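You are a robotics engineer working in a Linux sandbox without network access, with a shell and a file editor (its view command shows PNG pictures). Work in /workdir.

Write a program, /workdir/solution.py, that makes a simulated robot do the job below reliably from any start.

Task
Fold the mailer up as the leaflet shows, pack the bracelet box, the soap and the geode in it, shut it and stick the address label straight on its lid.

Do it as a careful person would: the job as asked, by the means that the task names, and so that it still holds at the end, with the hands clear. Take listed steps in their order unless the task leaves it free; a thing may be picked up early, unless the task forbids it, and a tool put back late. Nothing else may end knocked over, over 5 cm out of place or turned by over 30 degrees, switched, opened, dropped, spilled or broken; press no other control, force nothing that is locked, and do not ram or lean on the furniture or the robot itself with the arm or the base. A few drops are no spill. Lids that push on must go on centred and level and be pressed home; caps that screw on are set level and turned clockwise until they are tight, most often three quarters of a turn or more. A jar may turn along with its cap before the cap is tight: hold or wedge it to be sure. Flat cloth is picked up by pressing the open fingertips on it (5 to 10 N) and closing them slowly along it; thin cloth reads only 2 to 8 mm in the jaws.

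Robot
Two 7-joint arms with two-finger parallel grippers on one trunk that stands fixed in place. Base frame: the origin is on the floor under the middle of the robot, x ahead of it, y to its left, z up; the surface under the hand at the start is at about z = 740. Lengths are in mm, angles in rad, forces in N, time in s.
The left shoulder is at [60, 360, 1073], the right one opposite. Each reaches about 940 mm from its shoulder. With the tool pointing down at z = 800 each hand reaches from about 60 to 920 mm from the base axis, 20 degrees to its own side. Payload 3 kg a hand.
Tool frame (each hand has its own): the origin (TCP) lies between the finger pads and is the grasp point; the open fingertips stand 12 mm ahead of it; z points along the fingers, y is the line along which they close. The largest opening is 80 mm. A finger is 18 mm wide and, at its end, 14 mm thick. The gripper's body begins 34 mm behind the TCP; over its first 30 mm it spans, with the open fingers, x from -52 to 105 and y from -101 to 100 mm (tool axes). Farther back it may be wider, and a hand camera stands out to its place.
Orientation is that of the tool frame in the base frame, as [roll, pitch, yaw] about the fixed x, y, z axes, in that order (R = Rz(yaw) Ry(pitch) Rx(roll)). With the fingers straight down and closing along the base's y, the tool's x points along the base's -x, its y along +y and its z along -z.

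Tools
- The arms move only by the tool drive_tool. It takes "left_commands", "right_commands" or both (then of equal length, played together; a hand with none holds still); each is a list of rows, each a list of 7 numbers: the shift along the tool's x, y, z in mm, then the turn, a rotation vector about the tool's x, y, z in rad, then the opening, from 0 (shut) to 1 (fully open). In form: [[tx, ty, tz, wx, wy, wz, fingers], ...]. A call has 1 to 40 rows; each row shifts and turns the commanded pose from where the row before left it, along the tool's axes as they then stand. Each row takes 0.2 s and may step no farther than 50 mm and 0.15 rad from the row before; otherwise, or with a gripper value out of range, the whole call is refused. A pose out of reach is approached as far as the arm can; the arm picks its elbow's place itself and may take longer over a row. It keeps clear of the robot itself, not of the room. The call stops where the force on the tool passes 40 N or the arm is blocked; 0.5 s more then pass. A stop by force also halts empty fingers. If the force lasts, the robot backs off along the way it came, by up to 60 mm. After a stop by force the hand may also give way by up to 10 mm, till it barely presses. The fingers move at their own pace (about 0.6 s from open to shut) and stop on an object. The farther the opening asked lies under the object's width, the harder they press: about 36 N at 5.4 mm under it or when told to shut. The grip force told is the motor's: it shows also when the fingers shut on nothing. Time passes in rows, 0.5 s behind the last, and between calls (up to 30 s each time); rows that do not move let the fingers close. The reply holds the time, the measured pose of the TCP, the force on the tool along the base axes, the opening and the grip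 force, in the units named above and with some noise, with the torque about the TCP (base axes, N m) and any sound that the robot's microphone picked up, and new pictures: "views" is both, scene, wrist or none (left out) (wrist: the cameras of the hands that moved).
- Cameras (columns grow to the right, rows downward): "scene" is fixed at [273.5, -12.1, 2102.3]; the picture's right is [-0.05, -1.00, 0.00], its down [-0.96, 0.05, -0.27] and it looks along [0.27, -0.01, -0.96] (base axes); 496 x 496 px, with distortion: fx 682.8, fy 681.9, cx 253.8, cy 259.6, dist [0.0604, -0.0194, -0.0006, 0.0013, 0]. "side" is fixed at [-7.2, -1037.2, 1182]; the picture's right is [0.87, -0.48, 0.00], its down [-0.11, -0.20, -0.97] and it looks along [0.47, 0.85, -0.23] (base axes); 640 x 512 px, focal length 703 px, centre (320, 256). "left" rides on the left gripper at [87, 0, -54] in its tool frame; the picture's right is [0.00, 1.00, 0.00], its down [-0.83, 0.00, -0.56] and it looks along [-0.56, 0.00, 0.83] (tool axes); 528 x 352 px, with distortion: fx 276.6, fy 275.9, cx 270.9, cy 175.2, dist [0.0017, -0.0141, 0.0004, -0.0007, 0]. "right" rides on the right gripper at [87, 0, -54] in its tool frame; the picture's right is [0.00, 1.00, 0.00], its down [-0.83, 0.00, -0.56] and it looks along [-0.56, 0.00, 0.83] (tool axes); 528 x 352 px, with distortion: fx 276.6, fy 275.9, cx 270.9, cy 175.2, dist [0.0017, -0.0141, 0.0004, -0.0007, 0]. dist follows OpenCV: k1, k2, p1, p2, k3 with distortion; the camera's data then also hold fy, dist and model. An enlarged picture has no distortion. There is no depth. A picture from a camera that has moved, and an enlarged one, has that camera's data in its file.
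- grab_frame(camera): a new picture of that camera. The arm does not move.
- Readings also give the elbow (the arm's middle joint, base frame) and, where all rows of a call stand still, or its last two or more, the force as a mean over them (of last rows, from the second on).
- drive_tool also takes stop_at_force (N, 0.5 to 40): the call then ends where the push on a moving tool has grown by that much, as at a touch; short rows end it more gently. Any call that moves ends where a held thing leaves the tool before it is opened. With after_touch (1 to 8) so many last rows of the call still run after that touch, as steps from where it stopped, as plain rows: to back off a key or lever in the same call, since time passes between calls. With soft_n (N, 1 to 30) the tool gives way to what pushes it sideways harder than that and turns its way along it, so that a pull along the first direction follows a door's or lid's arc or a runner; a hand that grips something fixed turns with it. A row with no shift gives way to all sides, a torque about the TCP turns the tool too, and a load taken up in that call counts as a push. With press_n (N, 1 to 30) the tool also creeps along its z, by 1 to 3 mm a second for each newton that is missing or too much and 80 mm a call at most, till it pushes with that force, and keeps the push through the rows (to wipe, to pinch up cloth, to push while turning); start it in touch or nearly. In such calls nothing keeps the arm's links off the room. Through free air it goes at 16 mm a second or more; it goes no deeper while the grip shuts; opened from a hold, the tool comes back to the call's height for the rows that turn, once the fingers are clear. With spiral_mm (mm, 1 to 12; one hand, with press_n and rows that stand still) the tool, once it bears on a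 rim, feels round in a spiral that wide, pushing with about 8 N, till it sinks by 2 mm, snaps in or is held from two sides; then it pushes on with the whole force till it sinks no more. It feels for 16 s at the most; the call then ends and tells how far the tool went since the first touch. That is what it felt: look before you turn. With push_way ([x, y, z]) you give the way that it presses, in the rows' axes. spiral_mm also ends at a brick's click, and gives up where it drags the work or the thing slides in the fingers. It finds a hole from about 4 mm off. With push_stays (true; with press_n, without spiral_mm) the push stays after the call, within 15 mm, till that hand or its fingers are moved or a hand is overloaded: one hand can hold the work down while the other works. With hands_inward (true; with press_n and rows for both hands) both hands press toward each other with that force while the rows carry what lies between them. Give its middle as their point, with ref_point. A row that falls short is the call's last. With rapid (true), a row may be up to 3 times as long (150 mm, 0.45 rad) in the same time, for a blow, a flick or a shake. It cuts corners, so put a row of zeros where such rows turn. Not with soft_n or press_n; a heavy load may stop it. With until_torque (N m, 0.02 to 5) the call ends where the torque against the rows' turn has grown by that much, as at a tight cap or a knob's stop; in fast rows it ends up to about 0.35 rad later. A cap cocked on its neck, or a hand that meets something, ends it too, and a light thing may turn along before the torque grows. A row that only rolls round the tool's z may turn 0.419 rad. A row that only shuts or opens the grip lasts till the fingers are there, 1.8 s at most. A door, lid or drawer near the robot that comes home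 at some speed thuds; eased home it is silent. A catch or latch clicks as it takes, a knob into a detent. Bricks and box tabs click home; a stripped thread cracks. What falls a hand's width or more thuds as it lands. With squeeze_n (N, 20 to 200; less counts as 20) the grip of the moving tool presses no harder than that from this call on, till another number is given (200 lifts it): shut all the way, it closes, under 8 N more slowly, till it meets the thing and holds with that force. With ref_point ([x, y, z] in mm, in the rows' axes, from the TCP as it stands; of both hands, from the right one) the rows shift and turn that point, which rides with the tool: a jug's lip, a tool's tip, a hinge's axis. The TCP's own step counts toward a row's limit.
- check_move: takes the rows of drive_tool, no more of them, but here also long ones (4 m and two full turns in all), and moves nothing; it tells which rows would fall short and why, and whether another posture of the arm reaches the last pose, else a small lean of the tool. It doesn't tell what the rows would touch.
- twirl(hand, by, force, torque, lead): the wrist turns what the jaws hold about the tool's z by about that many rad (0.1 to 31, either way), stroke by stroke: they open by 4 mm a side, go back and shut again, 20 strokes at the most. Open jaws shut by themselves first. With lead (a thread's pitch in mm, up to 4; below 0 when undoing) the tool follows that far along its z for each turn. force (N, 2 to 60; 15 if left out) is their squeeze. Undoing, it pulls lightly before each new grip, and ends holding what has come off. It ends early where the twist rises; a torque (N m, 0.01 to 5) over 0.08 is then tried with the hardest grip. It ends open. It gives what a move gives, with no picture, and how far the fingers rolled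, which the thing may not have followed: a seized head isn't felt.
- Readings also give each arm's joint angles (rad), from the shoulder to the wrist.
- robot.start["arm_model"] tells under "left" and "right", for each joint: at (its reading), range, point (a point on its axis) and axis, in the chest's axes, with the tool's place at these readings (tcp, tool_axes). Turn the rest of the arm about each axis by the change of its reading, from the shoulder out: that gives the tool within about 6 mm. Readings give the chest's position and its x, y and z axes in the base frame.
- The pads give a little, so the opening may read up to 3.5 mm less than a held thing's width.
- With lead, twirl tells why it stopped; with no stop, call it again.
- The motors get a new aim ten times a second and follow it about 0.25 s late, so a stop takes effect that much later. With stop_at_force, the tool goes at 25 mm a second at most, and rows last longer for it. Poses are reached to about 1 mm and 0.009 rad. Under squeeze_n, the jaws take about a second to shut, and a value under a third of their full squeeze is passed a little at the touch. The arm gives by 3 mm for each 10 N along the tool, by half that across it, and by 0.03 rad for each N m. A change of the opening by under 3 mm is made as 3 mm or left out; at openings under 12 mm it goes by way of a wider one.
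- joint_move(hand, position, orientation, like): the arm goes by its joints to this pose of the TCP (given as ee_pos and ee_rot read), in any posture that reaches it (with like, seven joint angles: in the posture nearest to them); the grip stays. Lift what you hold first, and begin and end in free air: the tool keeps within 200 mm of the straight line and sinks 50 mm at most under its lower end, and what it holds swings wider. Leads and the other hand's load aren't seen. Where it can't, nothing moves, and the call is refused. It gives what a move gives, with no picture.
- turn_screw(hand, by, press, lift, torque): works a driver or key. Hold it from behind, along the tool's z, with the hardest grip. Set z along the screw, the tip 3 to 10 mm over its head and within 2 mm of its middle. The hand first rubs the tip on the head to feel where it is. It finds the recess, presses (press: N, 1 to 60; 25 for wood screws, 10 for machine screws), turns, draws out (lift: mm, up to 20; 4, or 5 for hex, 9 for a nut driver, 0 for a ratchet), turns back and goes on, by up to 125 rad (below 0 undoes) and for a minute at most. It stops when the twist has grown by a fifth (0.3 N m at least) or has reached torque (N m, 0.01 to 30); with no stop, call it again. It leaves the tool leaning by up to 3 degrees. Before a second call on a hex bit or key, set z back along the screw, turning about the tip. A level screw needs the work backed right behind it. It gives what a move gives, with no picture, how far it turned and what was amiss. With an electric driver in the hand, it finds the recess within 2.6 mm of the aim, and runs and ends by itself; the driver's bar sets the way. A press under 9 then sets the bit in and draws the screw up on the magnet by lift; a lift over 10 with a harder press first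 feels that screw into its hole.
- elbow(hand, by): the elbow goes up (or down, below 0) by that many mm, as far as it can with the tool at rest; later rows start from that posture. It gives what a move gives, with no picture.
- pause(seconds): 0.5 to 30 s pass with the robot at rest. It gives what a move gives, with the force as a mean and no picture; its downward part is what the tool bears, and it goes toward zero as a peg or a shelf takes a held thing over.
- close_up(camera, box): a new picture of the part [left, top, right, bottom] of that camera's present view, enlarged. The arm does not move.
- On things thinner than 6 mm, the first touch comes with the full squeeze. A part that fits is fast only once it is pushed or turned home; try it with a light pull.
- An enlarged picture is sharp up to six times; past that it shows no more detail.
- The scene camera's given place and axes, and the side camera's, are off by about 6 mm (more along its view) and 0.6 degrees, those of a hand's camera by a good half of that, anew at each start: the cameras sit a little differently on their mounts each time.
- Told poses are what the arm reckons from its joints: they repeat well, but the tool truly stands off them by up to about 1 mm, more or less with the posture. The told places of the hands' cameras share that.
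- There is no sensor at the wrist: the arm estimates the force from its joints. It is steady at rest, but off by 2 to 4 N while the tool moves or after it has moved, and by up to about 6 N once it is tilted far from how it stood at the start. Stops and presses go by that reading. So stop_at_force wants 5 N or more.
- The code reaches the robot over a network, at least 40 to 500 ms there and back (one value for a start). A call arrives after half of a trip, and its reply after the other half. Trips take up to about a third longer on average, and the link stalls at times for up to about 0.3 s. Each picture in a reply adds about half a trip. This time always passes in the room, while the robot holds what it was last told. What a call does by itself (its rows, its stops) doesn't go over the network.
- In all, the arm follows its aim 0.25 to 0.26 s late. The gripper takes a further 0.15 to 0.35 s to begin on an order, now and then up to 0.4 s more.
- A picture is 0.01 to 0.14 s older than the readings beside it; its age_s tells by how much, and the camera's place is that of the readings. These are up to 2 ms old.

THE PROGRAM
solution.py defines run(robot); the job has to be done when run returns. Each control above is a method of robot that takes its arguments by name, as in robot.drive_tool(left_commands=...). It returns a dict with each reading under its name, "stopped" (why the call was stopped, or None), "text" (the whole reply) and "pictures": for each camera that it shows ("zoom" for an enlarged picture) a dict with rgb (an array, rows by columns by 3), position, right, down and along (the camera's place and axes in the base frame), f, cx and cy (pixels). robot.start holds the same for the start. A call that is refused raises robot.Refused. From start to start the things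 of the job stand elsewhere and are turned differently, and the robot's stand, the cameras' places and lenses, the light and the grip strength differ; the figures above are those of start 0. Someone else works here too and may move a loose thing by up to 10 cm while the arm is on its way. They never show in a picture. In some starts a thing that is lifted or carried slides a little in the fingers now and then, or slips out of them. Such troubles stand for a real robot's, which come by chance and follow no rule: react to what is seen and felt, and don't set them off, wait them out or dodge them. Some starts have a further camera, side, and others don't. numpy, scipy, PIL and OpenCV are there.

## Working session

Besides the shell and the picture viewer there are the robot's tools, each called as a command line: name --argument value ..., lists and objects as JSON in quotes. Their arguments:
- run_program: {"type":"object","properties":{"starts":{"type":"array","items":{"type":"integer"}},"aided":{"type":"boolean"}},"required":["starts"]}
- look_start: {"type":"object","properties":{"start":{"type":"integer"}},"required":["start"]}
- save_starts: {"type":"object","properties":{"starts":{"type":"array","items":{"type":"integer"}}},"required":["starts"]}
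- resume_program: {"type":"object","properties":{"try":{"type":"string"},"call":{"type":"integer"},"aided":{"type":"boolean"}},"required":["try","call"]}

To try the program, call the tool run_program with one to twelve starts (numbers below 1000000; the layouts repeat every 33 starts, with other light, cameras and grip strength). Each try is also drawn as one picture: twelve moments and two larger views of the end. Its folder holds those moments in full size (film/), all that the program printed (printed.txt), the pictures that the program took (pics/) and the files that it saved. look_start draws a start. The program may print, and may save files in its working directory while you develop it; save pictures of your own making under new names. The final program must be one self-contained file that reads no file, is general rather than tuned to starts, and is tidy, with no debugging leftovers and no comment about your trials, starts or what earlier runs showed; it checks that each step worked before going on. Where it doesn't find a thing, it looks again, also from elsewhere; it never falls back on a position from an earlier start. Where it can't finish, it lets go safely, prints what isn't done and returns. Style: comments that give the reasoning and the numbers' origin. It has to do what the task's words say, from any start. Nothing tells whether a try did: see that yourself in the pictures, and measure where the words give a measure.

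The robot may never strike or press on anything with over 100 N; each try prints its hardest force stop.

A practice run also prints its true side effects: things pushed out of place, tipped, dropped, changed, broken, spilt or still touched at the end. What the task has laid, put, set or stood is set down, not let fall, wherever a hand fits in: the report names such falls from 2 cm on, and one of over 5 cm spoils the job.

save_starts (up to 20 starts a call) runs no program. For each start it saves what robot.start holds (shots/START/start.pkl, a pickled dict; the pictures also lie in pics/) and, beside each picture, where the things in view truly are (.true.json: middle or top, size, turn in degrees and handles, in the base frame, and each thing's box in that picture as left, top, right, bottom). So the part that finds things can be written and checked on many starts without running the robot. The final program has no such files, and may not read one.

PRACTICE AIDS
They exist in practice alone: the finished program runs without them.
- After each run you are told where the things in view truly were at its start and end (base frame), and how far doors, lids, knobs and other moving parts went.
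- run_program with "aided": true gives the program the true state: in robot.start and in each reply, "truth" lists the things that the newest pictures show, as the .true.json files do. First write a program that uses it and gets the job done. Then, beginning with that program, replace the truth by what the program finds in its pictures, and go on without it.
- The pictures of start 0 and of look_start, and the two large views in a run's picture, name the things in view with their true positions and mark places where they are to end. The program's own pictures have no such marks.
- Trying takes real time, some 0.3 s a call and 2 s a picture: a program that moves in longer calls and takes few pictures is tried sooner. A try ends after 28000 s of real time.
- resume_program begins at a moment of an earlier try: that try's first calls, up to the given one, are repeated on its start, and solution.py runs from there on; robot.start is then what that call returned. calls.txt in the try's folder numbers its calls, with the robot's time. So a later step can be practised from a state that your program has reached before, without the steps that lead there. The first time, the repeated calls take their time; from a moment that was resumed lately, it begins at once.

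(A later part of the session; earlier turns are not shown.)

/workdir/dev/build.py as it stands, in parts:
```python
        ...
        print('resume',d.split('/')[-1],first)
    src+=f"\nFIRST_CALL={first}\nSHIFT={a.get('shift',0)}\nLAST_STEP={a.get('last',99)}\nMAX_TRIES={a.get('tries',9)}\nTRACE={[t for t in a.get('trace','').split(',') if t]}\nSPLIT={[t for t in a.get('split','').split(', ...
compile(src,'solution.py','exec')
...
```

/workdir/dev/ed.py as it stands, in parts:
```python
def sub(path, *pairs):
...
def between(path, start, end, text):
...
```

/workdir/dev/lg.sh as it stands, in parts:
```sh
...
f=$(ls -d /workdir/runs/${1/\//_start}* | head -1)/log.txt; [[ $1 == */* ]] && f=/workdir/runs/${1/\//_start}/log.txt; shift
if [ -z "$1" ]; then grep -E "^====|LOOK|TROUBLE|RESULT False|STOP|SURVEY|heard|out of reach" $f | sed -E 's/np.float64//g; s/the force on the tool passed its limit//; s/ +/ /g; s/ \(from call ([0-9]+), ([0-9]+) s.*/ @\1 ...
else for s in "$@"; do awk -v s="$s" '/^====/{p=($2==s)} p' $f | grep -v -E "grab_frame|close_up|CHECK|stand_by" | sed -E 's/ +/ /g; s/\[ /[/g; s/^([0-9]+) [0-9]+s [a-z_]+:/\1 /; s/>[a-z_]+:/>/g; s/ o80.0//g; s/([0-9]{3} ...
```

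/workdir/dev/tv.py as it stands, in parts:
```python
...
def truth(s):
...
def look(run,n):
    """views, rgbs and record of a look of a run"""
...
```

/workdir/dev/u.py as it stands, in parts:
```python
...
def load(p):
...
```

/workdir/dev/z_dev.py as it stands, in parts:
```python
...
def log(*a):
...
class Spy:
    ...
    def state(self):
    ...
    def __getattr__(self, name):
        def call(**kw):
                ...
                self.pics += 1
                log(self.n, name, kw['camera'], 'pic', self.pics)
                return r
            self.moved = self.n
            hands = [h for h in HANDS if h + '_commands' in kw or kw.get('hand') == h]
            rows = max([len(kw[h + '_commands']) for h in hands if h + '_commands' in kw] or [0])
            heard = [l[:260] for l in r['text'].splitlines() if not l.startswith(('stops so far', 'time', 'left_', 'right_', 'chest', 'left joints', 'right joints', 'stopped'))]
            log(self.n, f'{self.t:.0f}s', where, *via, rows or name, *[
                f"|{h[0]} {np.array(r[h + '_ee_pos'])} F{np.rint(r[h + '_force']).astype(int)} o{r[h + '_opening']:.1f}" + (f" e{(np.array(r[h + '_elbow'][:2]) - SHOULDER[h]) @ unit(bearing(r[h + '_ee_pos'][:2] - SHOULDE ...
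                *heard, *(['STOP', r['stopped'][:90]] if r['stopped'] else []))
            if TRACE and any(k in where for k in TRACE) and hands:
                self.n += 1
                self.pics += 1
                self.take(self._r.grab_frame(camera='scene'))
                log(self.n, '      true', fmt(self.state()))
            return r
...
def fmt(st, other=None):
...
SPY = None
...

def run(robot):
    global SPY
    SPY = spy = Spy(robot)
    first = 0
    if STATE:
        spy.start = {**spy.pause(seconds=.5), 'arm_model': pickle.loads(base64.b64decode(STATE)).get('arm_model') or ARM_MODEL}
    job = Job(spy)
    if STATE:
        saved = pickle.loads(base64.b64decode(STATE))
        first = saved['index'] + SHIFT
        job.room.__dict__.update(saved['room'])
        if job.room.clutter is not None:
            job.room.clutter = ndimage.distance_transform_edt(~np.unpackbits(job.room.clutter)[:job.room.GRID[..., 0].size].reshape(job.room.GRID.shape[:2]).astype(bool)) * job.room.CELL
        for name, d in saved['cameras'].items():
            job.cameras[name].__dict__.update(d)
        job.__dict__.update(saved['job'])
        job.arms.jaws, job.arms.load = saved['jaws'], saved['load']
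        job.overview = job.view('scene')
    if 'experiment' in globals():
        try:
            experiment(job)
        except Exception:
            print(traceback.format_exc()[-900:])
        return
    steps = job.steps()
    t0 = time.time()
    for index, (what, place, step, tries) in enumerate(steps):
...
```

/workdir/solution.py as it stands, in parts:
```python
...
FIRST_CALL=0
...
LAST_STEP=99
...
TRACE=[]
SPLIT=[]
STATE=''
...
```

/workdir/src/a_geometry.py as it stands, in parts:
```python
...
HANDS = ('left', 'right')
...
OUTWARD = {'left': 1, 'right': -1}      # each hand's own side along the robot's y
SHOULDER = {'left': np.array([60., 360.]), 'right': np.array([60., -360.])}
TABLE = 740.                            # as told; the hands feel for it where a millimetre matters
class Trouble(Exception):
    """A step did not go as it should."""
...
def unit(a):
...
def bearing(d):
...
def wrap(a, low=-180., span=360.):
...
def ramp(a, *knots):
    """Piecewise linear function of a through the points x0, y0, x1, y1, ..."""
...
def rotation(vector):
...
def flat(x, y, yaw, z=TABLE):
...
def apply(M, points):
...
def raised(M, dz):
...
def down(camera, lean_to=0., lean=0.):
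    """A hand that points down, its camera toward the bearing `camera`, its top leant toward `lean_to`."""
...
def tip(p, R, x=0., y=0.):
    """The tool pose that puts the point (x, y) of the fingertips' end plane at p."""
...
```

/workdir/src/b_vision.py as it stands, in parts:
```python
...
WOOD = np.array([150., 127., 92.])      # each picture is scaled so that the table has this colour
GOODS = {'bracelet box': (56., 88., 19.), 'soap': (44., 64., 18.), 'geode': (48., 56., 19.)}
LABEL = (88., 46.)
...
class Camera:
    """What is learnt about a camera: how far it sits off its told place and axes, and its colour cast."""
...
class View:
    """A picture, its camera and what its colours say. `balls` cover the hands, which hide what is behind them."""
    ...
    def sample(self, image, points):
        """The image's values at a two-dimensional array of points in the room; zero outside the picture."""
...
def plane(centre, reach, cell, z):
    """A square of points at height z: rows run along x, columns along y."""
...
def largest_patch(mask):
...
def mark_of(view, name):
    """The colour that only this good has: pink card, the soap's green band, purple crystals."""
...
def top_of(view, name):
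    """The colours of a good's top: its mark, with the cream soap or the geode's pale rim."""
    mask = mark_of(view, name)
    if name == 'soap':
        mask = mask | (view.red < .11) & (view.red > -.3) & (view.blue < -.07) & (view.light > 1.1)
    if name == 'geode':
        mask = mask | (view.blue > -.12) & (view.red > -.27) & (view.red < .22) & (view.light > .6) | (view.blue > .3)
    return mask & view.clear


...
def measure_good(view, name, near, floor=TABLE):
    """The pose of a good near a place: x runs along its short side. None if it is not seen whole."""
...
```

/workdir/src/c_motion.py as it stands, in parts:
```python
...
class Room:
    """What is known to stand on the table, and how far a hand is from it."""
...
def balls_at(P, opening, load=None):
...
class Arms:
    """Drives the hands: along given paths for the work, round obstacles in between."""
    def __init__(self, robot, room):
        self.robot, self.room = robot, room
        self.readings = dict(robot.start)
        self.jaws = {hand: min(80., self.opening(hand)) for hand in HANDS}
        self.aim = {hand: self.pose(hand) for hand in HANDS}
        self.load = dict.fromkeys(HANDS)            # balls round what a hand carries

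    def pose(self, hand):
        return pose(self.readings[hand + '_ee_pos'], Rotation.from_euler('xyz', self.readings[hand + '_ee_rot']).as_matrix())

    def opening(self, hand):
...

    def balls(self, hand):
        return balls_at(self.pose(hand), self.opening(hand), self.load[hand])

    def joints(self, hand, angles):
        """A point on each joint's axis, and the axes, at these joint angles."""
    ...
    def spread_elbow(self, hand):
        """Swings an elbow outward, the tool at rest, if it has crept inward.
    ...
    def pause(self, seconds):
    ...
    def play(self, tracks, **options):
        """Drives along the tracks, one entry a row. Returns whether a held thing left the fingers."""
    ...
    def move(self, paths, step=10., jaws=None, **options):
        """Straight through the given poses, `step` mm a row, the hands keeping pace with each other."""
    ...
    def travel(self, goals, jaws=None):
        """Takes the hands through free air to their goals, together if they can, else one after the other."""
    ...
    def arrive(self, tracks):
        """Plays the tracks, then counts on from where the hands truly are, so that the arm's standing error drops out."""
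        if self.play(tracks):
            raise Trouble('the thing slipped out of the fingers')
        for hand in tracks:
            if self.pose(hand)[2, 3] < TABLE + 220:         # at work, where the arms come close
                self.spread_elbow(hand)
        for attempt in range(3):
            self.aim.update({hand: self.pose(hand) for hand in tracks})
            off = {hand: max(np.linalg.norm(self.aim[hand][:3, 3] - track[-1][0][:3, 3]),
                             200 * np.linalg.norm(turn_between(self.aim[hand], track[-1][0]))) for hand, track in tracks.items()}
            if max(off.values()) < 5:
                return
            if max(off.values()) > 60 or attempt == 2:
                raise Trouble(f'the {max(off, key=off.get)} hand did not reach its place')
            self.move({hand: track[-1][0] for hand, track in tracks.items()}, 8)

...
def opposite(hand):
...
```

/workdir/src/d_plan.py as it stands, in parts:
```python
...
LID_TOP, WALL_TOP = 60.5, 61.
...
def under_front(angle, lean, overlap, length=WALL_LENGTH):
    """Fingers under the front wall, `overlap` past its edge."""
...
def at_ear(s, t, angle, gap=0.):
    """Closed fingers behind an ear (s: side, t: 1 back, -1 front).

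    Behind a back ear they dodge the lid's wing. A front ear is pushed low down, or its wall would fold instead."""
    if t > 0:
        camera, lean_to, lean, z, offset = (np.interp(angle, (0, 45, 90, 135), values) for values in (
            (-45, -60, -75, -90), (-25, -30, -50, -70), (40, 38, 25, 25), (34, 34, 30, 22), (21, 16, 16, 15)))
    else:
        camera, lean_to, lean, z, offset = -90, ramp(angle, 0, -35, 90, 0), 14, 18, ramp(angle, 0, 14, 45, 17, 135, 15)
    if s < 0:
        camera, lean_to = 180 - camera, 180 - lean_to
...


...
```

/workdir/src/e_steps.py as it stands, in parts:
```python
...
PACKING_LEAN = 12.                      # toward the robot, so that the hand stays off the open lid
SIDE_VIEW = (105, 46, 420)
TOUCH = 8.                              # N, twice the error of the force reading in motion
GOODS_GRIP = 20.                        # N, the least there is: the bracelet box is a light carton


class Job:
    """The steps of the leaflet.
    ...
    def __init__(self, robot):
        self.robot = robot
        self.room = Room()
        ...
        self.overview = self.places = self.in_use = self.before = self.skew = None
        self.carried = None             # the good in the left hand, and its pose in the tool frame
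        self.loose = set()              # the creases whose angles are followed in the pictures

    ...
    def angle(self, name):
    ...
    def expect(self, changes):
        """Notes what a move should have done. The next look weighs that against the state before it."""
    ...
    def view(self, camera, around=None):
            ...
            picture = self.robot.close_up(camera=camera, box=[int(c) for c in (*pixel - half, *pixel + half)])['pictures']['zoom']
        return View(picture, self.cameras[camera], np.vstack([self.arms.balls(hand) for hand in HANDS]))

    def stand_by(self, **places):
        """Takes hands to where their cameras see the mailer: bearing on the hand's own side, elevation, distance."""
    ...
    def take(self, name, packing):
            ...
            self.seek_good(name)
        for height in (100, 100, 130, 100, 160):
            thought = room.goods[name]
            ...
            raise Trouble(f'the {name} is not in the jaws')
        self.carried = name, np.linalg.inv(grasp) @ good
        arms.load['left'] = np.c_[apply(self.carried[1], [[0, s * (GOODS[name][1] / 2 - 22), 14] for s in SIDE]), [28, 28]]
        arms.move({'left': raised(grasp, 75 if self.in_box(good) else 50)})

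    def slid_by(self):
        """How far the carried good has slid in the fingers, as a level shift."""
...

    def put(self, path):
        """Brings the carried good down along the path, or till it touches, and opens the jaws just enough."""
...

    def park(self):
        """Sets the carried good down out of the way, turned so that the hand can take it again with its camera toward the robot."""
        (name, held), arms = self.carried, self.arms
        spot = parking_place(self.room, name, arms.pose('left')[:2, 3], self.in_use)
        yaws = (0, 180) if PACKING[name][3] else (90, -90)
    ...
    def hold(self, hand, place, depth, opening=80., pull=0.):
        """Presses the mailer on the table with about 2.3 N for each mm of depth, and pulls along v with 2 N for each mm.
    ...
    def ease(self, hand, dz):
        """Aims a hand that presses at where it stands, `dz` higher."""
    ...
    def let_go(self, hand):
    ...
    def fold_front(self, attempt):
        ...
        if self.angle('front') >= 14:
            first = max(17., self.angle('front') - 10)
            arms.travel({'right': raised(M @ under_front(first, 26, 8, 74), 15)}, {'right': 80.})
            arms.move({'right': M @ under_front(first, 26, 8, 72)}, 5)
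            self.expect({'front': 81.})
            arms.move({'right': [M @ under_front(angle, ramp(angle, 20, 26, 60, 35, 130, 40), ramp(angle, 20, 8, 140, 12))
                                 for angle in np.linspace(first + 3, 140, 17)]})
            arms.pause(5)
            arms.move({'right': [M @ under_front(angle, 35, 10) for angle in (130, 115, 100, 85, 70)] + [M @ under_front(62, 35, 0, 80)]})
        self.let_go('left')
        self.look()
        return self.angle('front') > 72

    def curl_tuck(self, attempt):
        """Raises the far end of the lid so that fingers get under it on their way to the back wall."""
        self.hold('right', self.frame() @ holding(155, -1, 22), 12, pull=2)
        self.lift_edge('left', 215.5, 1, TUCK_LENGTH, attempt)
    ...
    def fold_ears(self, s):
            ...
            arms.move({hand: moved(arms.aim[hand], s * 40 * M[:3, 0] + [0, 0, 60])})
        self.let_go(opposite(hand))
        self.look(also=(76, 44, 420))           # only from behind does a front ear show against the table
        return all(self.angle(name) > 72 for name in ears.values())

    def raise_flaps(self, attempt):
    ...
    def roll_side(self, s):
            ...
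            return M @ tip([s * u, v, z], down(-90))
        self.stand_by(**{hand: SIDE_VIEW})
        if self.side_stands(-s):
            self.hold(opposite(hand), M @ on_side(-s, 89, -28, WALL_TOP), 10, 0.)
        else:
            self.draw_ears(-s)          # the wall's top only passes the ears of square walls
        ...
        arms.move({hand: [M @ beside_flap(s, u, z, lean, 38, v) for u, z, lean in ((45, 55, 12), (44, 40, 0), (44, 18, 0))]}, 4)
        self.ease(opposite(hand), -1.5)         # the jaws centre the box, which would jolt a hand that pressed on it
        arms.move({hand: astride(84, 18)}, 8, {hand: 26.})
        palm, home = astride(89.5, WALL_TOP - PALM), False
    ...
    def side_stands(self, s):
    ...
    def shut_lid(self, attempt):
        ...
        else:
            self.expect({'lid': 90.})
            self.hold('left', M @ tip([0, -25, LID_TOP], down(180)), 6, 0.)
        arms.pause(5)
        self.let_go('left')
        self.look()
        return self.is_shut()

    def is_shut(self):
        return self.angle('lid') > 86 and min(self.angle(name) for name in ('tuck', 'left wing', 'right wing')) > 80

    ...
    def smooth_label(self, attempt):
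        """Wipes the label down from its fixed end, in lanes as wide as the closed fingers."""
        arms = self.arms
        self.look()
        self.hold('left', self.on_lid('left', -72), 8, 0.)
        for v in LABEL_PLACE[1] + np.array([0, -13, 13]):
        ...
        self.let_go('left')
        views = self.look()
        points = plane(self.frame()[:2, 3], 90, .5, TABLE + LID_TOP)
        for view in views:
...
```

View /tmp/m.png

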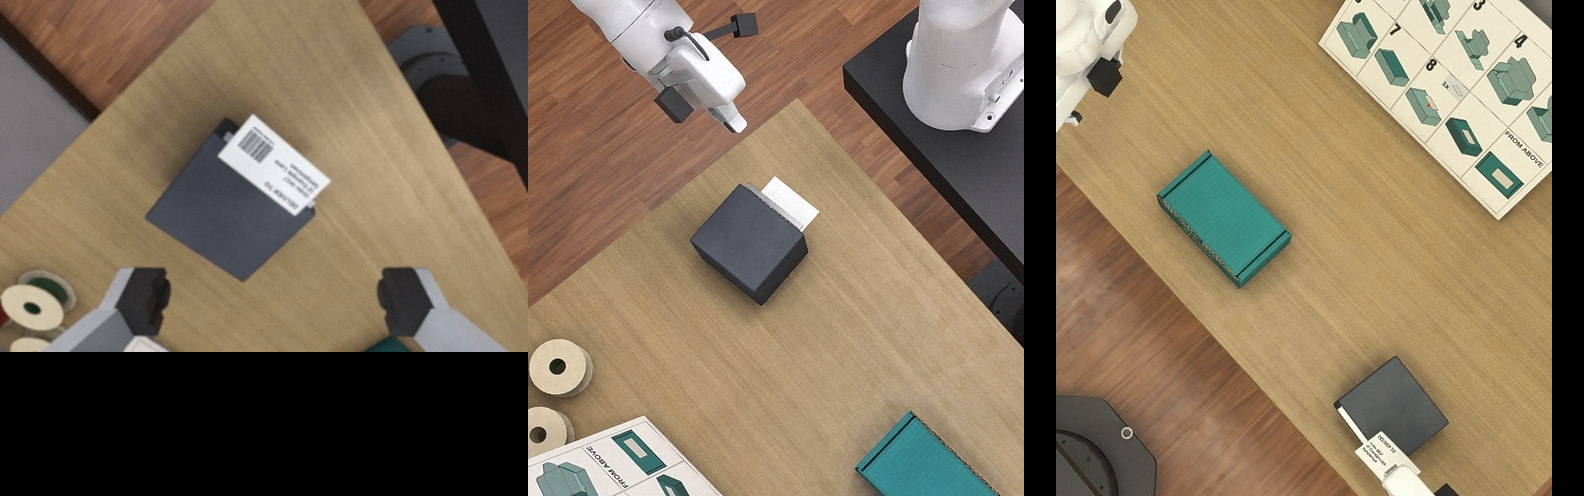

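```bash
cd /workdir && cat > dev/man.py <<'E'
exec(open('/workdir/dev/tv.py').read())
import types
st0=pickle.load(open('/workdir/shots/0/start.pkl','rb'))
A=Arms(types.SimpleNamespace(start=st0),Room())
def fk(h,q):
    m=st0['arm_model'][h]; M=pose([0,0,1073.2])
    for p,a,at,x in zip(m['point'],m['axis'],m['at'],q):
        R=rotation(np.degrees(x-at)*np.array(a)); M=M@pose(p-R@p,R)
    return M@pose(m['tcp'],np.array(m['tool_axes']).T)
def ik(h,H,q,n=200):
    lo,hi=np.transpose(st0['arm_model'][h]['range']); q=np.array(q,float)
    for i in range(n):
        M=fk(h,q); p,a=A.joints(h,q); e=np.r_[(H[:3,3]-M[:3,3])/300,Rotation.from_matrix(H[:3,:3]@M[:3,:3].T).as_rotvec()]
        if np.linalg.norm(e)<2e-4: break
        J=np.r_[np.cross(a,M[:3,3]-p).T/300,a.T]; dq=J.T@np.linalg.solve(J@J.T+1e-4*np.eye(6),e)
        q=np.clip(q+dq*min(1,.2/np.abs(dq).max()),lo,hi)
    return q,np.linalg.norm(e)*300
def out(h,H,q): return (A.joints(h,q)[0][3,:2]-SHOULDER[h])@unit(bearing(H[:2,3]-SHOULDER[h])+90*OUTWARD[h])
def manifold(h,H,q):
    lo,hi=np.transpose(st0['arm_model'][h]['range']); res=[]
    for sg in (1,-1):
        x=q.copy(); last=None; part=[]
        for k in range(200):
            p,a=A.joints(h,x); d=np.linalg.svd(np.c_[a,np.cross(p,a)/500].T)[2][-1]
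            d*= sg*np.sign(d[6]) if last is None else np.sign(d@last); last=d
            x=ik(h,H,x+.05*d,3)[0]
            if min((x-lo).min(),(hi-x).min())<.02: break
            part.append(x)
        res=part[::-1]+[q] if sg==1 else res+part
    return res
np.set_printoptions(precision=2,suppress=True)
def showman(h,H,q0,every=12):
    q,e=ik(h,H,q0)
    if e>1: print('  none',e); return
    for x in manifold(h,H,q)[::every]: print('  ',x,round(out(h,H,x)))
E
python3 -c "
exec(open('dev/man.py').read())
M=flat(525,60,-90)
for nm,H in (('back0',M@at_ear(1,1,0,16)),('back140',M@at_ear(1,1,140)),('front0',M@at_ear(1,-1,0,8)),('front80',M@at_ear(1,-1,80))):
    print(nm); showman('right',H,[.6,.5,0,2.2,0,.3,.6],16)
print('flipped'); showman('right',M@at_ear(1,-1,0,8),[.6,.5,0,2.2,2.6,-.3,-2.],16); showman('right',M@at_ear(1,-1,0,8),[.6,.5,0,2.2,-2.6,-.3,2.],16)
"
```

```text
back0
   [-0.91  1.69  1.22  2.   -1.85  0.61  0.37] 290
   [-0.66  1.24  0.93  1.97 -1.57  0.16  0.47] 257
   [-0.43  1.    0.68  2.04 -1.07 -0.1   0.2 ] 203
   [-0.39  0.95  0.71  2.14 -0.48 -0.15 -0.32] 189
   [-0.39  0.95  0.81  2.17  0.1  -0.16 -0.85] 181
   [-0.37  0.94  0.88  2.11  0.69 -0.14 -1.39] 171
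   [-0.26  0.88  0.82  2.    1.28 -0.05 -1.88] 141
   [ 0.13  0.69  0.37  1.97  1.62  0.23 -1.99] 59
   [ 0.62  0.66 -0.17  1.99  1.79  0.49 -1.93] -25
   [ 1.09  0.8  -0.69  2.02  1.95  0.78 -1.82] -115
   [ 1.45  1.16 -1.1   2.06  2.17  1.14 -1.64] -211
   [ 1.64  1.66 -1.33  2.11  2.47  1.49 -1.37] -258
back140
   [-0.7   1.68  1.33  2.16 -2.21  1.27  1.58] 283
   [-0.5   1.18  1.1   2.1  -1.96  0.85  1.79] 245
   [-0.15  0.81  0.7   2.07 -1.76  0.46  1.93] 152
   [ 0.32  0.66  0.19  2.05 -1.57  0.16  1.99] 62
   [ 0.77  0.66 -0.28  2.09 -1.24 -0.08  1.84] -14
   [ 0.9   0.67 -0.36  2.2  -0.66 -0.15  1.34] -42
   [ 0.92  0.66 -0.28  2.25 -0.07 -0.16  0.81] -53
   [ 0.92  0.67 -0.18  2.22  0.52 -0.15  0.28] -62
   [ 1.    0.7  -0.18  2.12  1.1  -0.11 -0.24] -82
   [ 1.35  0.8  -0.55  2.05  1.54  0.12 -0.5 ] -151
   [ 1.74  1.11 -0.97  2.07  1.78  0.5  -0.44] -242
   [ 1.98  1.58 -1.25  2.11  2.    0.93 -0.27] -292
front0
   [-0.96  1.68  1.28  2.42 -1.99  1.26  1.52] 314
   [-0.75  1.15  1.13  2.38 -1.76  0.78  1.66] 286
   [-0.41  0.74  0.81  2.37 -1.54  0.35  1.71] 193
   [ 0.04  0.55  0.38  2.41 -1.24  0.06  1.58] 106
   [ 0.32  0.49  0.16  2.49 -0.7  -0.07  1.16] 58
   [ 0.4   0.47  0.19  2.54 -0.09 -0.09  0.65] 37
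   [ 0.47  0.47  0.24  2.52  0.52 -0.08  0.15] 18
   [ 0.69  0.47  0.1   2.43  1.09  0.   -0.32] -18
   [ 1.16  0.51 -0.35  2.38  1.42  0.19 -0.52] -85
   [ 1.65  0.71 -0.83  2.37  1.62  0.49 -0.55] -176
   [ 1.99  1.12 -1.16  2.39  1.83  0.92 -0.47] -274
   [ 2.18  1.65 -1.31  2.43  2.06  1.39 -0.31] -310
front80
   [-0.86  1.7   1.33  2.19 -1.78  1.22  1.35] 300
   [-0.68  1.21  1.12  2.19 -1.47  0.76  1.38] 274
   [-0.4   0.84  0.82  2.22 -1.07  0.39  1.22] 197
   [-0.1   0.65  0.56  2.29 -0.54  0.2   0.87] 126
   [0.17 0.57 0.38 2.32 0.04 0.16 0.44] 72
   [0.48 0.53 0.14 2.28 0.59 0.21 0.03] 16
   [ 0.91  0.56 -0.25  2.23  1.02  0.36 -0.26] -51
   [ 1.36  0.71 -0.72  2.19  1.34  0.61 -0.41] -135
   [ 1.71  1.06 -1.1   2.18  1.64  1.   -0.44] -230
   [ 1.9   1.56 -1.34  2.21  1.93  1.45 -0.36] -282
flipped
   [-0.07  0.83  0.92  2.17  1.75 -0.54 -1.28] 126
   [ 0.21  0.68  0.59  2.08  2.22 -0.36 -1.65] 66
   [ 0.37  0.65  0.34  2.    2.75 -0.31 -2.16] 43
  none 124.39045850194357
```

```bash
cd /workdir && for r in 11 18 4; do echo "--$r"; W=150 dev/lg.sh 083/$r 14 15 16 | grep GOOD | sed 's/array//; s/bracelet box/bb/'; done; W=150 dev/lg.sh 083/18 20 21 | grep LOOK | sed -E 's/F=90 B=90 //; s/l[bf]e=90 //g; s/r[bf]e=90 //g'; cat >> dev/tv.py <<'E'
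def goodview(run,n):
    d='/workdir/runs/'+run.replace('/','_start'); rec=pickle.load(open(f'{d}/good_{n}.pkl','rb')); m=rec['view']
    f=sorted((p for p in glob.glob(f"{d}/pics/*.png") if '/000_' not in p),key=lambda p:int(p.split('/')[-1].split('_')[0]))[m['pic']-1]
    j=json.load(open(f[:-4]+'.json')); j['rgb']=np.array(Image.open(f).convert('RGB'))
    c=Camera(m['camera']); c.error=m['error']; c.gain=m['gain']; v=View(j,c,m['balls']); v.rgb=j['rgb']
    return v,rec
E
python3 -c "
exec(open('dev/tv.py').read())
ims=[]
for run in ('083/4','083/11','083/18'):
  for f in sorted(glob.glob('runs/'+run.replace('/','_start')+'/good_*.pkl'),key=lambda f:int(f.split('_')[-1][:-4])):
    n=int(f.split('_')[-1][:-4]); v,rec=goodview(run,n)
    if v.camera.name!='left' or n<35: continue
    g=measure_good(v,rec['name'],rec['near'],rec['floor'])
    if g is None and len(ims)<18:
        pts=plane(rec['near'],90,1.,rec['floor']+GOODS[rec['name']][2])
        im=v.sample(v.rgb,pts).astype(np.uint8); m=(v.sample(top_of(v,rec['name']),pts)>.5).astype(np.uint8)
        cv2.drawContours(im,cv2.findContours(m,cv2.RETR_LIST,cv2.CHAIN_APPROX_NONE)[0],-1,(255,0,0),1); cv2.putText(im,f'{run} {n}',(2,12),0,.4,(255,255,0),1); ims.append(im)
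ims+=[ims[0]*0]*(18-len(ims))
Image.fromarray(np.vstack([np.hstack(ims[k*6:k*6+6]) for k in range(3)])).save('/tmp/m.png')
"
```

```text
--11
 GOOD bb (([701 , 424.5]), -90) ([697.0, 424.0, 749.0], 90.0, 0)
 GOOD bb None ([565.0, 86.0, 834.0], 90.0, 0)
 GOOD bb (([569.3, 105.6]), -90) ([566.0, 105.0, 752.0], 90.0, 0)
 GOOD soap (([790 , 525.5]), 0) ([790.0, 525.0, 749.0], 179.0, 0)
 GOOD soap None ([593.0, 40.0, 835.0], 178.0, 0)
 GOOD soap (([595.5, 40.2]), 0) ([595.0, 40.0, 752.0], 178.0, 0)
 GOOD geode (([791.7, 324.3]), 0) ([794.0, 324.0, 749.0], -9.0, 0)
 GOOD geode (([548.5, 35.1]), 0) ([551.0, 34.0, 835.0], -8.0, 0)
 GOOD geode (([552.1, 35.8]), -14) ([553.0, 36.0, 752.0], -7.0, 0)
--18
 GOOD bb (([695 , 420.5]), -90) ([692.0, 420.0, 749.0], -90.0, 0)
 GOOD bb None ([529.0, 105.0, 831.0], -90.0, 0)
 GOOD bb (([530.7, 128.8]), -90) ([529.0, 127.0, 752.0], -90.0, 0)
 GOOD soap (([609.5, 527 ]), 0) ([609.0, 526.0, 749.0], -180.0, 0)
 GOOD soap None ([551.0, 64.0, 835.0], 180.0, 0)
 GOOD soap (([556.3, 63.7]), 0) ([556.0, 63.0, 752.0], 180.0, 0)
 GOOD geode (([804.7, 332.8]), 30) ([807.0, 331.0, 749.0], 20.0, 0)
 GOOD geode None ([507.0, 58.0, 836.0], -9.0, 0)
 GOOD geode (([510.6, 60.1]), 0) ([510.0, 59.0, 752.0], -8.0, 0)
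--4
 GOOD bb (([366., 481.]), -90) ([362.0, 481.0, 749.0], -90.0, 0)
 GOOD bb None ([490.0, 106.0, 828.0], -90.0, 0)
 GOOD bb (([493.5, 125.9]), 89) ([491.0, 125.0, 752.0], -90.0, 0)
 GOOD soap (([654.5, 367.5]), 0) ([655.0, 368.0, 749.0], 180.0, 0)
 GOOD soap None ([514.0, 64.0, 835.0], 180.0, 1)
 GOOD soap (([520.8, 64.1]), 0) ([519.0, 64.0, 752.0], -180.0, 0)
 GOOD geode (([737.1, 272.2]), 22) ([738.0, 271.0, 749.0], 7.0, 0)
 GOOD geode None ([458.0, 57.0, 835.0], -9.0, 0)
 GOOD geode (([463 , 59.1]), 0) ([462.0, 58.0, 752.0], -6.0, 0)
 LOOK x=530 y=84 yaw=-90 L=26 T=83 lw=87 lo=90 lt=93 li=87 rw=90(+3.9) ro=90 rt=93(+4.6) ri=87 [0.5s 0.96]
 LOOK x=529(-2.6) y=84 yaw=-90 L=82 T=93 lw=87 lo=90 lt=93 li=87 rw=90 ro=90 rt=93(+4.6) ri=87(-3.9) [0.6s 0.98]
 LOOK x=529(-2.2) y=84 yaw=-90 L=90 T=93 lw=87 lo=90 lt=93 li=87 rw=90 ro=90 rt=93(+4.6) ri=87(-3.9) [0.3s 0.97]
```

View /tmp/m.png

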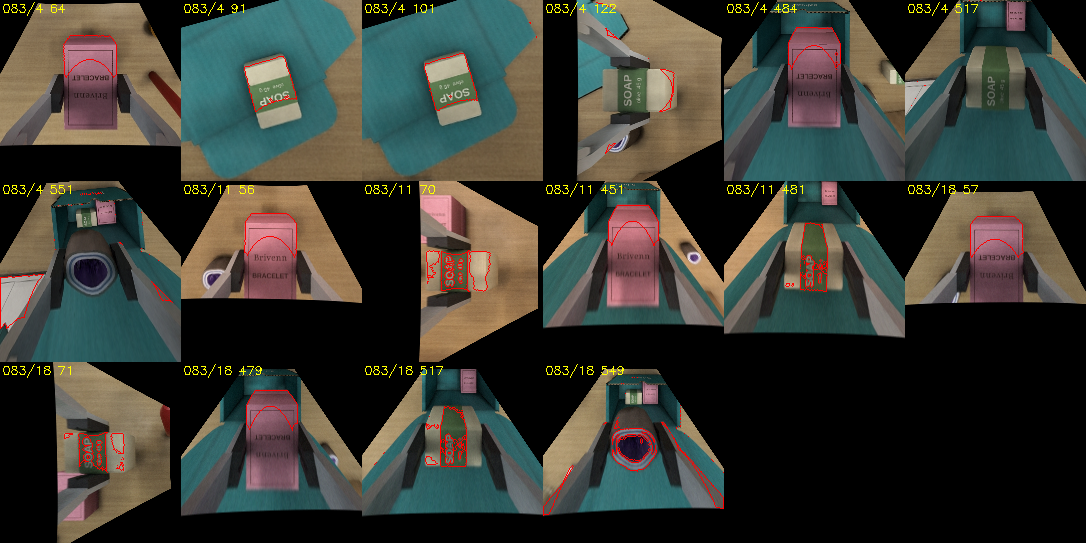

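```bash
cd /workdir && python3 -c "
exec(open('dev/tv.py').read())
for run in ('083/4','083/11','083/18','068/6','067/6'):
  fs=sorted(glob.glob('runs/'+run.replace('/','_start')+'/look_*.pkl'),key=lambda f:int(f.split('_')[-1][:-4]))
  for f in fs:
    rec=pickle.load(open(f,'rb'))
    if rec['found'] and rec['found'].get('lid',0)>60:
        n=int(f.split('_')[-1][:-4]); t=rec['truth']
        print(run,n,'found L %.0f'%rec['found']['lid'],'true',t.get('lid'),t.get('tuck'),'dx %.1f dy %.1f'%(rec['found']['x']-t['x'],rec['found']['y']-t['y']))
"; W=170 dev/lg.sh 083/18 21 | grep -v "joint_move\|LOOK" | head -24
```

```text
083/4 646 found L 94 true None None dx -2.3 dy -0.1
083/4 679 found L 84 true None None dx -1.2 dy -0.3
083/4 710 found L 83 true None None dx -1.1 dy -0.4
083/4 715 found L 83 true None None dx -1.2 dy -0.5
083/4 745 found L 83 true None None dx -1.3 dy -0.2
083/11 605 found L 90 true None None dx -0.9 dy -1.0
083/11 637 found L 90 true None None dx -1.7 dy -0.6
083/11 667 found L 90 true None None dx -1.5 dy -1.0
083/18 646 found L 82 true None None dx -2.6 dy -0.8
083/18 660 found L 90 true None None dx -2.2 dy -0.6
083/18 695 found L 90 true None None dx -2.1 dy -0.7
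083/18 730 found L 90 true None None dx -1.8 dy -0.6
067/6 470 found L 96 true None None dx -1.6 dy -1.4
067/6 503 found L 99 true None None dx -1.6 dy -1.5
067/6 532 found L 99 true None None dx -1.5 dy -1.6
==== 21 shut the lid (from call 628, 1078 s, real 1212 s)
630 1816 travel 13 |l [570 83.9 929.4] F[-3 -2 1] o45.1 e-72f
632 1817 move 5 |l [545 83.9 891.7] F[-2 -3 0] o45.1
633 1819 move 10 |l [513 84.1 871.5] F[-1 -3 1] o45.1 e-85f
634 1822 move 3 |l [511 84.3 863.3] F[-2 -2 2] o34.3
635 1822 move 15 |l [493 83.3 826.9] F[-4 -1 1] o31.3 e-131f
636 1824 move 9 |l [494 83.9 828.2] F[0 0 2] o30.5 e-100f STOP stopped in row 6 (left hand): the held thing left the tool; the commanded pose is now the 
637 1824 move 3 |l [496 84.3 825.4] F[-2 -1 3] o30.2
638 1826 move 10 |l [496 84.3 812.1] F[-8 1 15] o28.9 e-93f
639 1830 pause pause |l [496 84.2 812.1] F[-7 1 15] o28.9 e-93f |r [475 -106 1049.6] F[-1 1 -1] o79.7 e73
640 1831>1487>1484 move 2 |l [495 84.3 813.7] F[-4 -2 3] o30.0
641 1831>1488 move 3 |l [496 84.4 839.3] F[-2 -2 0] o30.2
 RESULT False
648 1829>1477 travel 12 |l [505 84.2 840.1] F[-1 -2 0] o0.0 e-94f
651 1829>1478 land 3 |l [504 84.3 816.9] F[-1 -1 1] o0.0
652 1829>1478 land 8 |l [503 84.4 809.4] F[-2 0 8] o0.0 e-95f
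653 1830 pause pause |l [503 84.4 809.4] F[-1 -3 8] o0.0 e-95f |r [478 -106 1049.3] F[-1 -1 -1] o79.7 e73
654 1831>1487>1484 move 1 |l [502 84.4 810.5] F[-2 -2 0] o0.0
655 1831>1488 move 3 |l [502 83.6 836.5] F[-1 -2 0] o0.0
 RESULT True
```

```bash
cd /workdir && python3 - <<'E'
exec(open('/workdir/dev/ed.py').read())
# elbows only where both hands stand upright side by side
sub('c',("""        for hand in tracks:
            if self.pose(hand)[2, 3] < TABLE + 220:         # at work, where the arms come close
                self.spread_elbow(hand)
""","""        for hand in tracks if self.elbows_out else ():
            self.spread_elbow(hand)
"""),
("""        self.load = dict.fromkeys(HANDS)            # balls round what a hand carries
""","""        self.load = dict.fromkeys(HANDS)            # balls round what a hand carries
        self.elbows_out = False                     # wanted where both hands work upright, side by side
        self.wary = False                           # the last way through free air was not free
"""),
("""        if self.play(tracks):
            raise Trouble('the thing slipped out of the fingers')
        for hand in tracks if""","""        try:
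            slipped = self.play(tracks, **({'stop_at_force': 15} if self.wary else {}))
        except Knock:
            self.wary = True
            raise
        self.wary = False
        if slipped:
            raise Trouble('the thing slipped out of the fingers')
        for hand in tracks if"""),
("""    def balls(self, hand):
        return balls_at(self.pose(hand), self.opening(hand), self.load[hand])""",
"""    def balls(self, hand, loaded=True):
        return balls_at(self.pose(hand), self.opening(hand), self.load[hand] if loaded else None)"""))
sub('e',("np.vstack([self.arms.balls(hand) for hand in HANDS]))","np.vstack([self.arms.balls(hand, False) for hand in HANDS]))"),
("""        self.stand_by(**{hand: SIDE_VIEW})
        if self.side_stands(-s):
""","""        self.stand_by(**{hand: SIDE_VIEW})
        arms.elbows_out, second = True, self.side_stands(-s)
        if second:
"""),
("""        self.ease(opposite(hand), -1.5)         # the jaws centre the box, which would jolt a hand that pressed on it
""","""        self.ease(opposite(hand), 3 if second else -1.5)        # the jaws centre the box, which would jolt a hand that pressed on it
"""),
("""        self.let_go(opposite(hand))
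        self.look()
        return home and""","""        self.let_go(opposite(hand))
        arms.elbows_out = False
        self.look()
        return home and"""),
("""        arms = self.arms
        if self.carried and arms.opening""","""        arms = self.arms
        arms.elbows_out = False
        if self.carried and arms.opening"""),
("""            first = max(17., self.angle('front') - 10)
            arms.travel({'right': raised(M @ under_front(first, 26, 8, 74), 15)}, {'right': 80.})
            arms.move({'right': M @ under_front(first, 26, 8, 72)}, 5)
""","""            first = max(16.5, self.angle('front') - 10)
            arms.travel({'right': raised(M @ under_front(first, 26, 8, 74), 15)}, {'right': 80.})
            arms.move({'right': [M @ under_front(first, 26, 8, length) for length in (72, 58.5)]}, 5)
"""),
("np.linspace(first + 3, 140, 17)]})","np.linspace(first + 6, 140, 17)]})"),
("for height in (100, 100, 130, 100, 160):","for height in (120, 120, 150, 100, 170):"),
("self.carried = None             # the good in the left hand, and its pose in the tool frame",
 "self.carried = None             # the good in the left hand, its pose in the tool frame and where its mark was seen there"),
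("""        self.carried = name, np.linalg.inv(grasp) @ good
""","""        held = np.linalg.inv(grasp) @ good
        self.carried = name, held, self.mark_in_hand(name, held)
"""),
("apply(self.carried[1], [[0,","apply(held, [[0,"),
("        (name, held), arms = self.carried, self.arms\n","        (name, held, _), arms = self.carried, self.arms\n"),
("""        else:
            self.expect({'lid': 90.})
            self.hold('left', M @ tip([0, -25, LID_TOP], down(180)), 6, 0.)
        arms.pause(5)
        self.let_go('left')
        self.look()
""","""            self.let_go('left')
        self.expect({'lid': 90.})
        self.hold('left', M @ tip([0, -25, LID_TOP], down(180)), 7, 0.)
        arms.pause(5)
        self.let_go('left')
        self.look(also=LOW_VIEW)
"""),
("        views = self.look()\n        points","        views = self.look(also=LOW_VIEW)\n        points"),
("SIDE_VIEW = (105, 46, 420)\n","""SIDE_VIEW = (105, 46, 420)
REAR_VIEW = (76, 44, 420)               # only from behind does a front ear show against the table
LOW_VIEW = (90, 32, 330)                # shows a lid that stands ajar
"""),
("self.look(also=(76, 44, 420))           # only from behind does a front ear show against the table","self.look(also=REAR_VIEW)"),
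("self.angle('lid') > 86 and","self.angle('lid') > 85 and"))
between('e','    def slid_by(self):','    def put(self, path):','''    def mark_in_hand(self, name, held):
        """Where the middle of a held good's coloured mark lies along the tool's x, the only way the jaws leave it free."""
        P, view = self.arms.pose('left'), self.view('left')
        points = apply(P @ held, plane((0, 0), 60, 1., GOODS[name][2]))
        mark = largest_patch(ndimage.binary_closing(view.sample(mark_of(view, name), points) > .5, iterations=3))
        return (points[mark].mean(0) - P[:3, 3]) @ P[:3, 0] if mark.sum() > 120 else np.nan

    def slid_by(self):
        """How far the carried good has slid in the fingers, as a level shift."""
        name, held, mark = self.carried
        if self.arms.opening('left') < GOODS[name][0] - 8:
            raise Trouble(f'the {name} slipped out of the fingers')
        slid = np.nan_to_num(self.mark_in_hand(name, held) - mark)
        return np.r_[unit(bearing(self.arms.pose('left')[:, 0])), 0] * slid * (abs(slid) > 2.5)     # less may be a change of light

''')
sub('d',("ramp(angle, 0, -35, 90, 0), 14, 18,","0, 12, 18,"))
sub('b',("mask = mask | (view.red < .11) & (view.red > -.3) & (view.blue < -.07) & (view.light > 1.1)",
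         "pale = (view.red < .11) & (view.light > 1.1) | (view.red < .08) & (view.blue > -.24) & (view.light > .7)      # in light or shade\n        mask = mask | pale & (view.red > -.3) & (view.blue < -.07)"))
sub('/workdir/dev/z_dev.py',
("    global SPY\n","    global SPY, STATE, FIRST_CALL, TRACE, SPLIT, LAST_STEP\n    fresh = robot.start['time'] < 1\n    if fresh and STATE:\n        STATE, FIRST_CALL, TRACE, SPLIT, LAST_STEP = '', 0, [], [], 99\n"),
("    if 'experiment' in globals():","    if 'experiment' in globals() and STATE:"),
("log(self.n, '      true', fmt(self.state()))","log(self.n, '      true', fmt(self.state()) if 'label' not in where else [self.truth.get('address label', {}).get(k) for k in ('centre', 'yaw', 'tilt')] + [r['right_grip_force']])"),
("""('f' if r[h + '_joint angles'][1] < 0 else '')""","""('f' if r[h + '_joint angles'][1] < 0 else '') + (' WRIST' if abs(r[h + '_joint angles'][4]) > 1.7 and r[h + '_joint angles'][5] < -.1 else '')"""),
("def run(robot):","""_slid = Job.slid_by


def slid_by(self):
    name, held, mark = self.carried
    s = _slid(self)
    t = SPY.truth.get(name)
    log('   SLID', name, s, 'mark', round(mark, 1), 'true', t and np.array(t['centre']) - apply(self.arms.pose('left') @ held, [0, 0, 9]))
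    return s


Job.slid_by = slid_by


def run(robot):"""))
E
python3 -c "
exec(open('dev/tv.py').read())
for run in ('083/4','083/11','083/18','083/0','083/14','082/11','070/3','068/6'):
  o=[]
  for f in sorted(glob.glob('runs/'+run.replace('/','_start')+'/good_*.pkl'),key=lambda f:int(f.split('_')[-1][:-4])):
    n=int(f.split('_')[-1][:-4]); v,rec=goodview(run,n)
    if rec['name']!='soap' or rec['floor']>750: continue
    g=measure_good(v,rec['name'],rec['near'],rec['floor']); t=rec['truth']
    o.append(None if g is None else (*np.round(g[:2,3]-t['centre'][:2],1).tolist(),round(wrap(bearing(g[:,0])-t['yaw'],-90,180))))
  print(run,o)
"; python3 dev/build.py run=083/4 step=22 last=22 tries=1 trace=peel_label split=peel_label
```

```text
083/4 [None, None, None, None, (1.7, 1.2, 0), (-0.5, 0.0, 0), (1.3, -0.4, 0)]
083/11 [(0.7, -0.3, 0), (0.0, 0.5, 1), (0.7, -0.1, 0)]
083/18 [(0.5, 0.5, -1), (0.5, 1.5, 0), (0.3, 0.7, 0)]
083/0 [(1.8, 0.5, 0)]
083/14 [(-0.2, -2.5, 1)]
082/11 [(1.5, -0.9, 0)]
070/3 []
068/6 [None, None]
resume 083_start4 646
```

```bash
cd /workdir && python3 -c "
exec(open('dev/tv.py').read())
ims=[]
for run in ('083/4','068/6'):
  for f in sorted(glob.glob('runs/'+run.replace('/','_start')+'/good_*.pkl'),key=lambda f:int(f.split('_')[-1][:-4])):
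    n=int(f.split('_')[-1][:-4]); v,rec=goodview(run,n)
    if rec['name']!='soap' or rec['floor']>750: continue
    if measure_good(v,rec['name'],rec['near'],rec['floor']) is None:
        pts=plane(rec['near'],60,.5,rec['floor']+18)
        im=v.sample(v.rgb,pts).astype(np.uint8); m=(v.sample(top_of(v,rec['name']),pts)>.5).astype(np.uint8)
        cv2.drawContours(im,cv2.findContours(m,cv2.RETR_LIST,cv2.CHAIN_APPROX_NONE)[0],-1,(255,0,0),1); cv2.putText(im,f'{run} {n} {v.camera.name}',(2,12),0,.4,(255,255,0),1); ims.append(im)
        print(n,v.camera.gain,[ [round(float(v.sample(a,pts)[i,j]),2) for a in (v.red,v.blue,v.light)] for i,j in ((80,110),(165,135),(120,120))])
Image.fromarray(np.hstack(ims)).save('/tmp/m.png')
"
```

```text
91 [1.1 1.1 1.1] [[0.03, -0.13, 1.71], [0.03, -0.15, 1.43], [-0.29, -0.4, 0.88]]
96 [1. 1. 1.] [[0.0, 0.0, 0.0], [0.0, 0.0, 0.0], [0.0, 0.0, 0.0]]
101 [1.2 1.2 1.2] [[0.03, -0.14, 1.74], [0.04, -0.14, 1.46], [-0.26, -0.39, 0.9]]
106 [0.9 0.9 0.9] [[0.0, 0.0, 0.0], [0.0, 0.0, 0.0], [0.0, 0.0, 0.0]]
364 [1. 1. 1.] [[0.0, 0.0, 0.0], [0.0, 0.0, 0.0], [0.0, 0.0, 0.0]]
383 [1.2 1.2 1.3] [[-0.75, 0.03, 0.78], [-0.68, 0.05, 0.41], [-0.64, 0.04, 0.71]]
```

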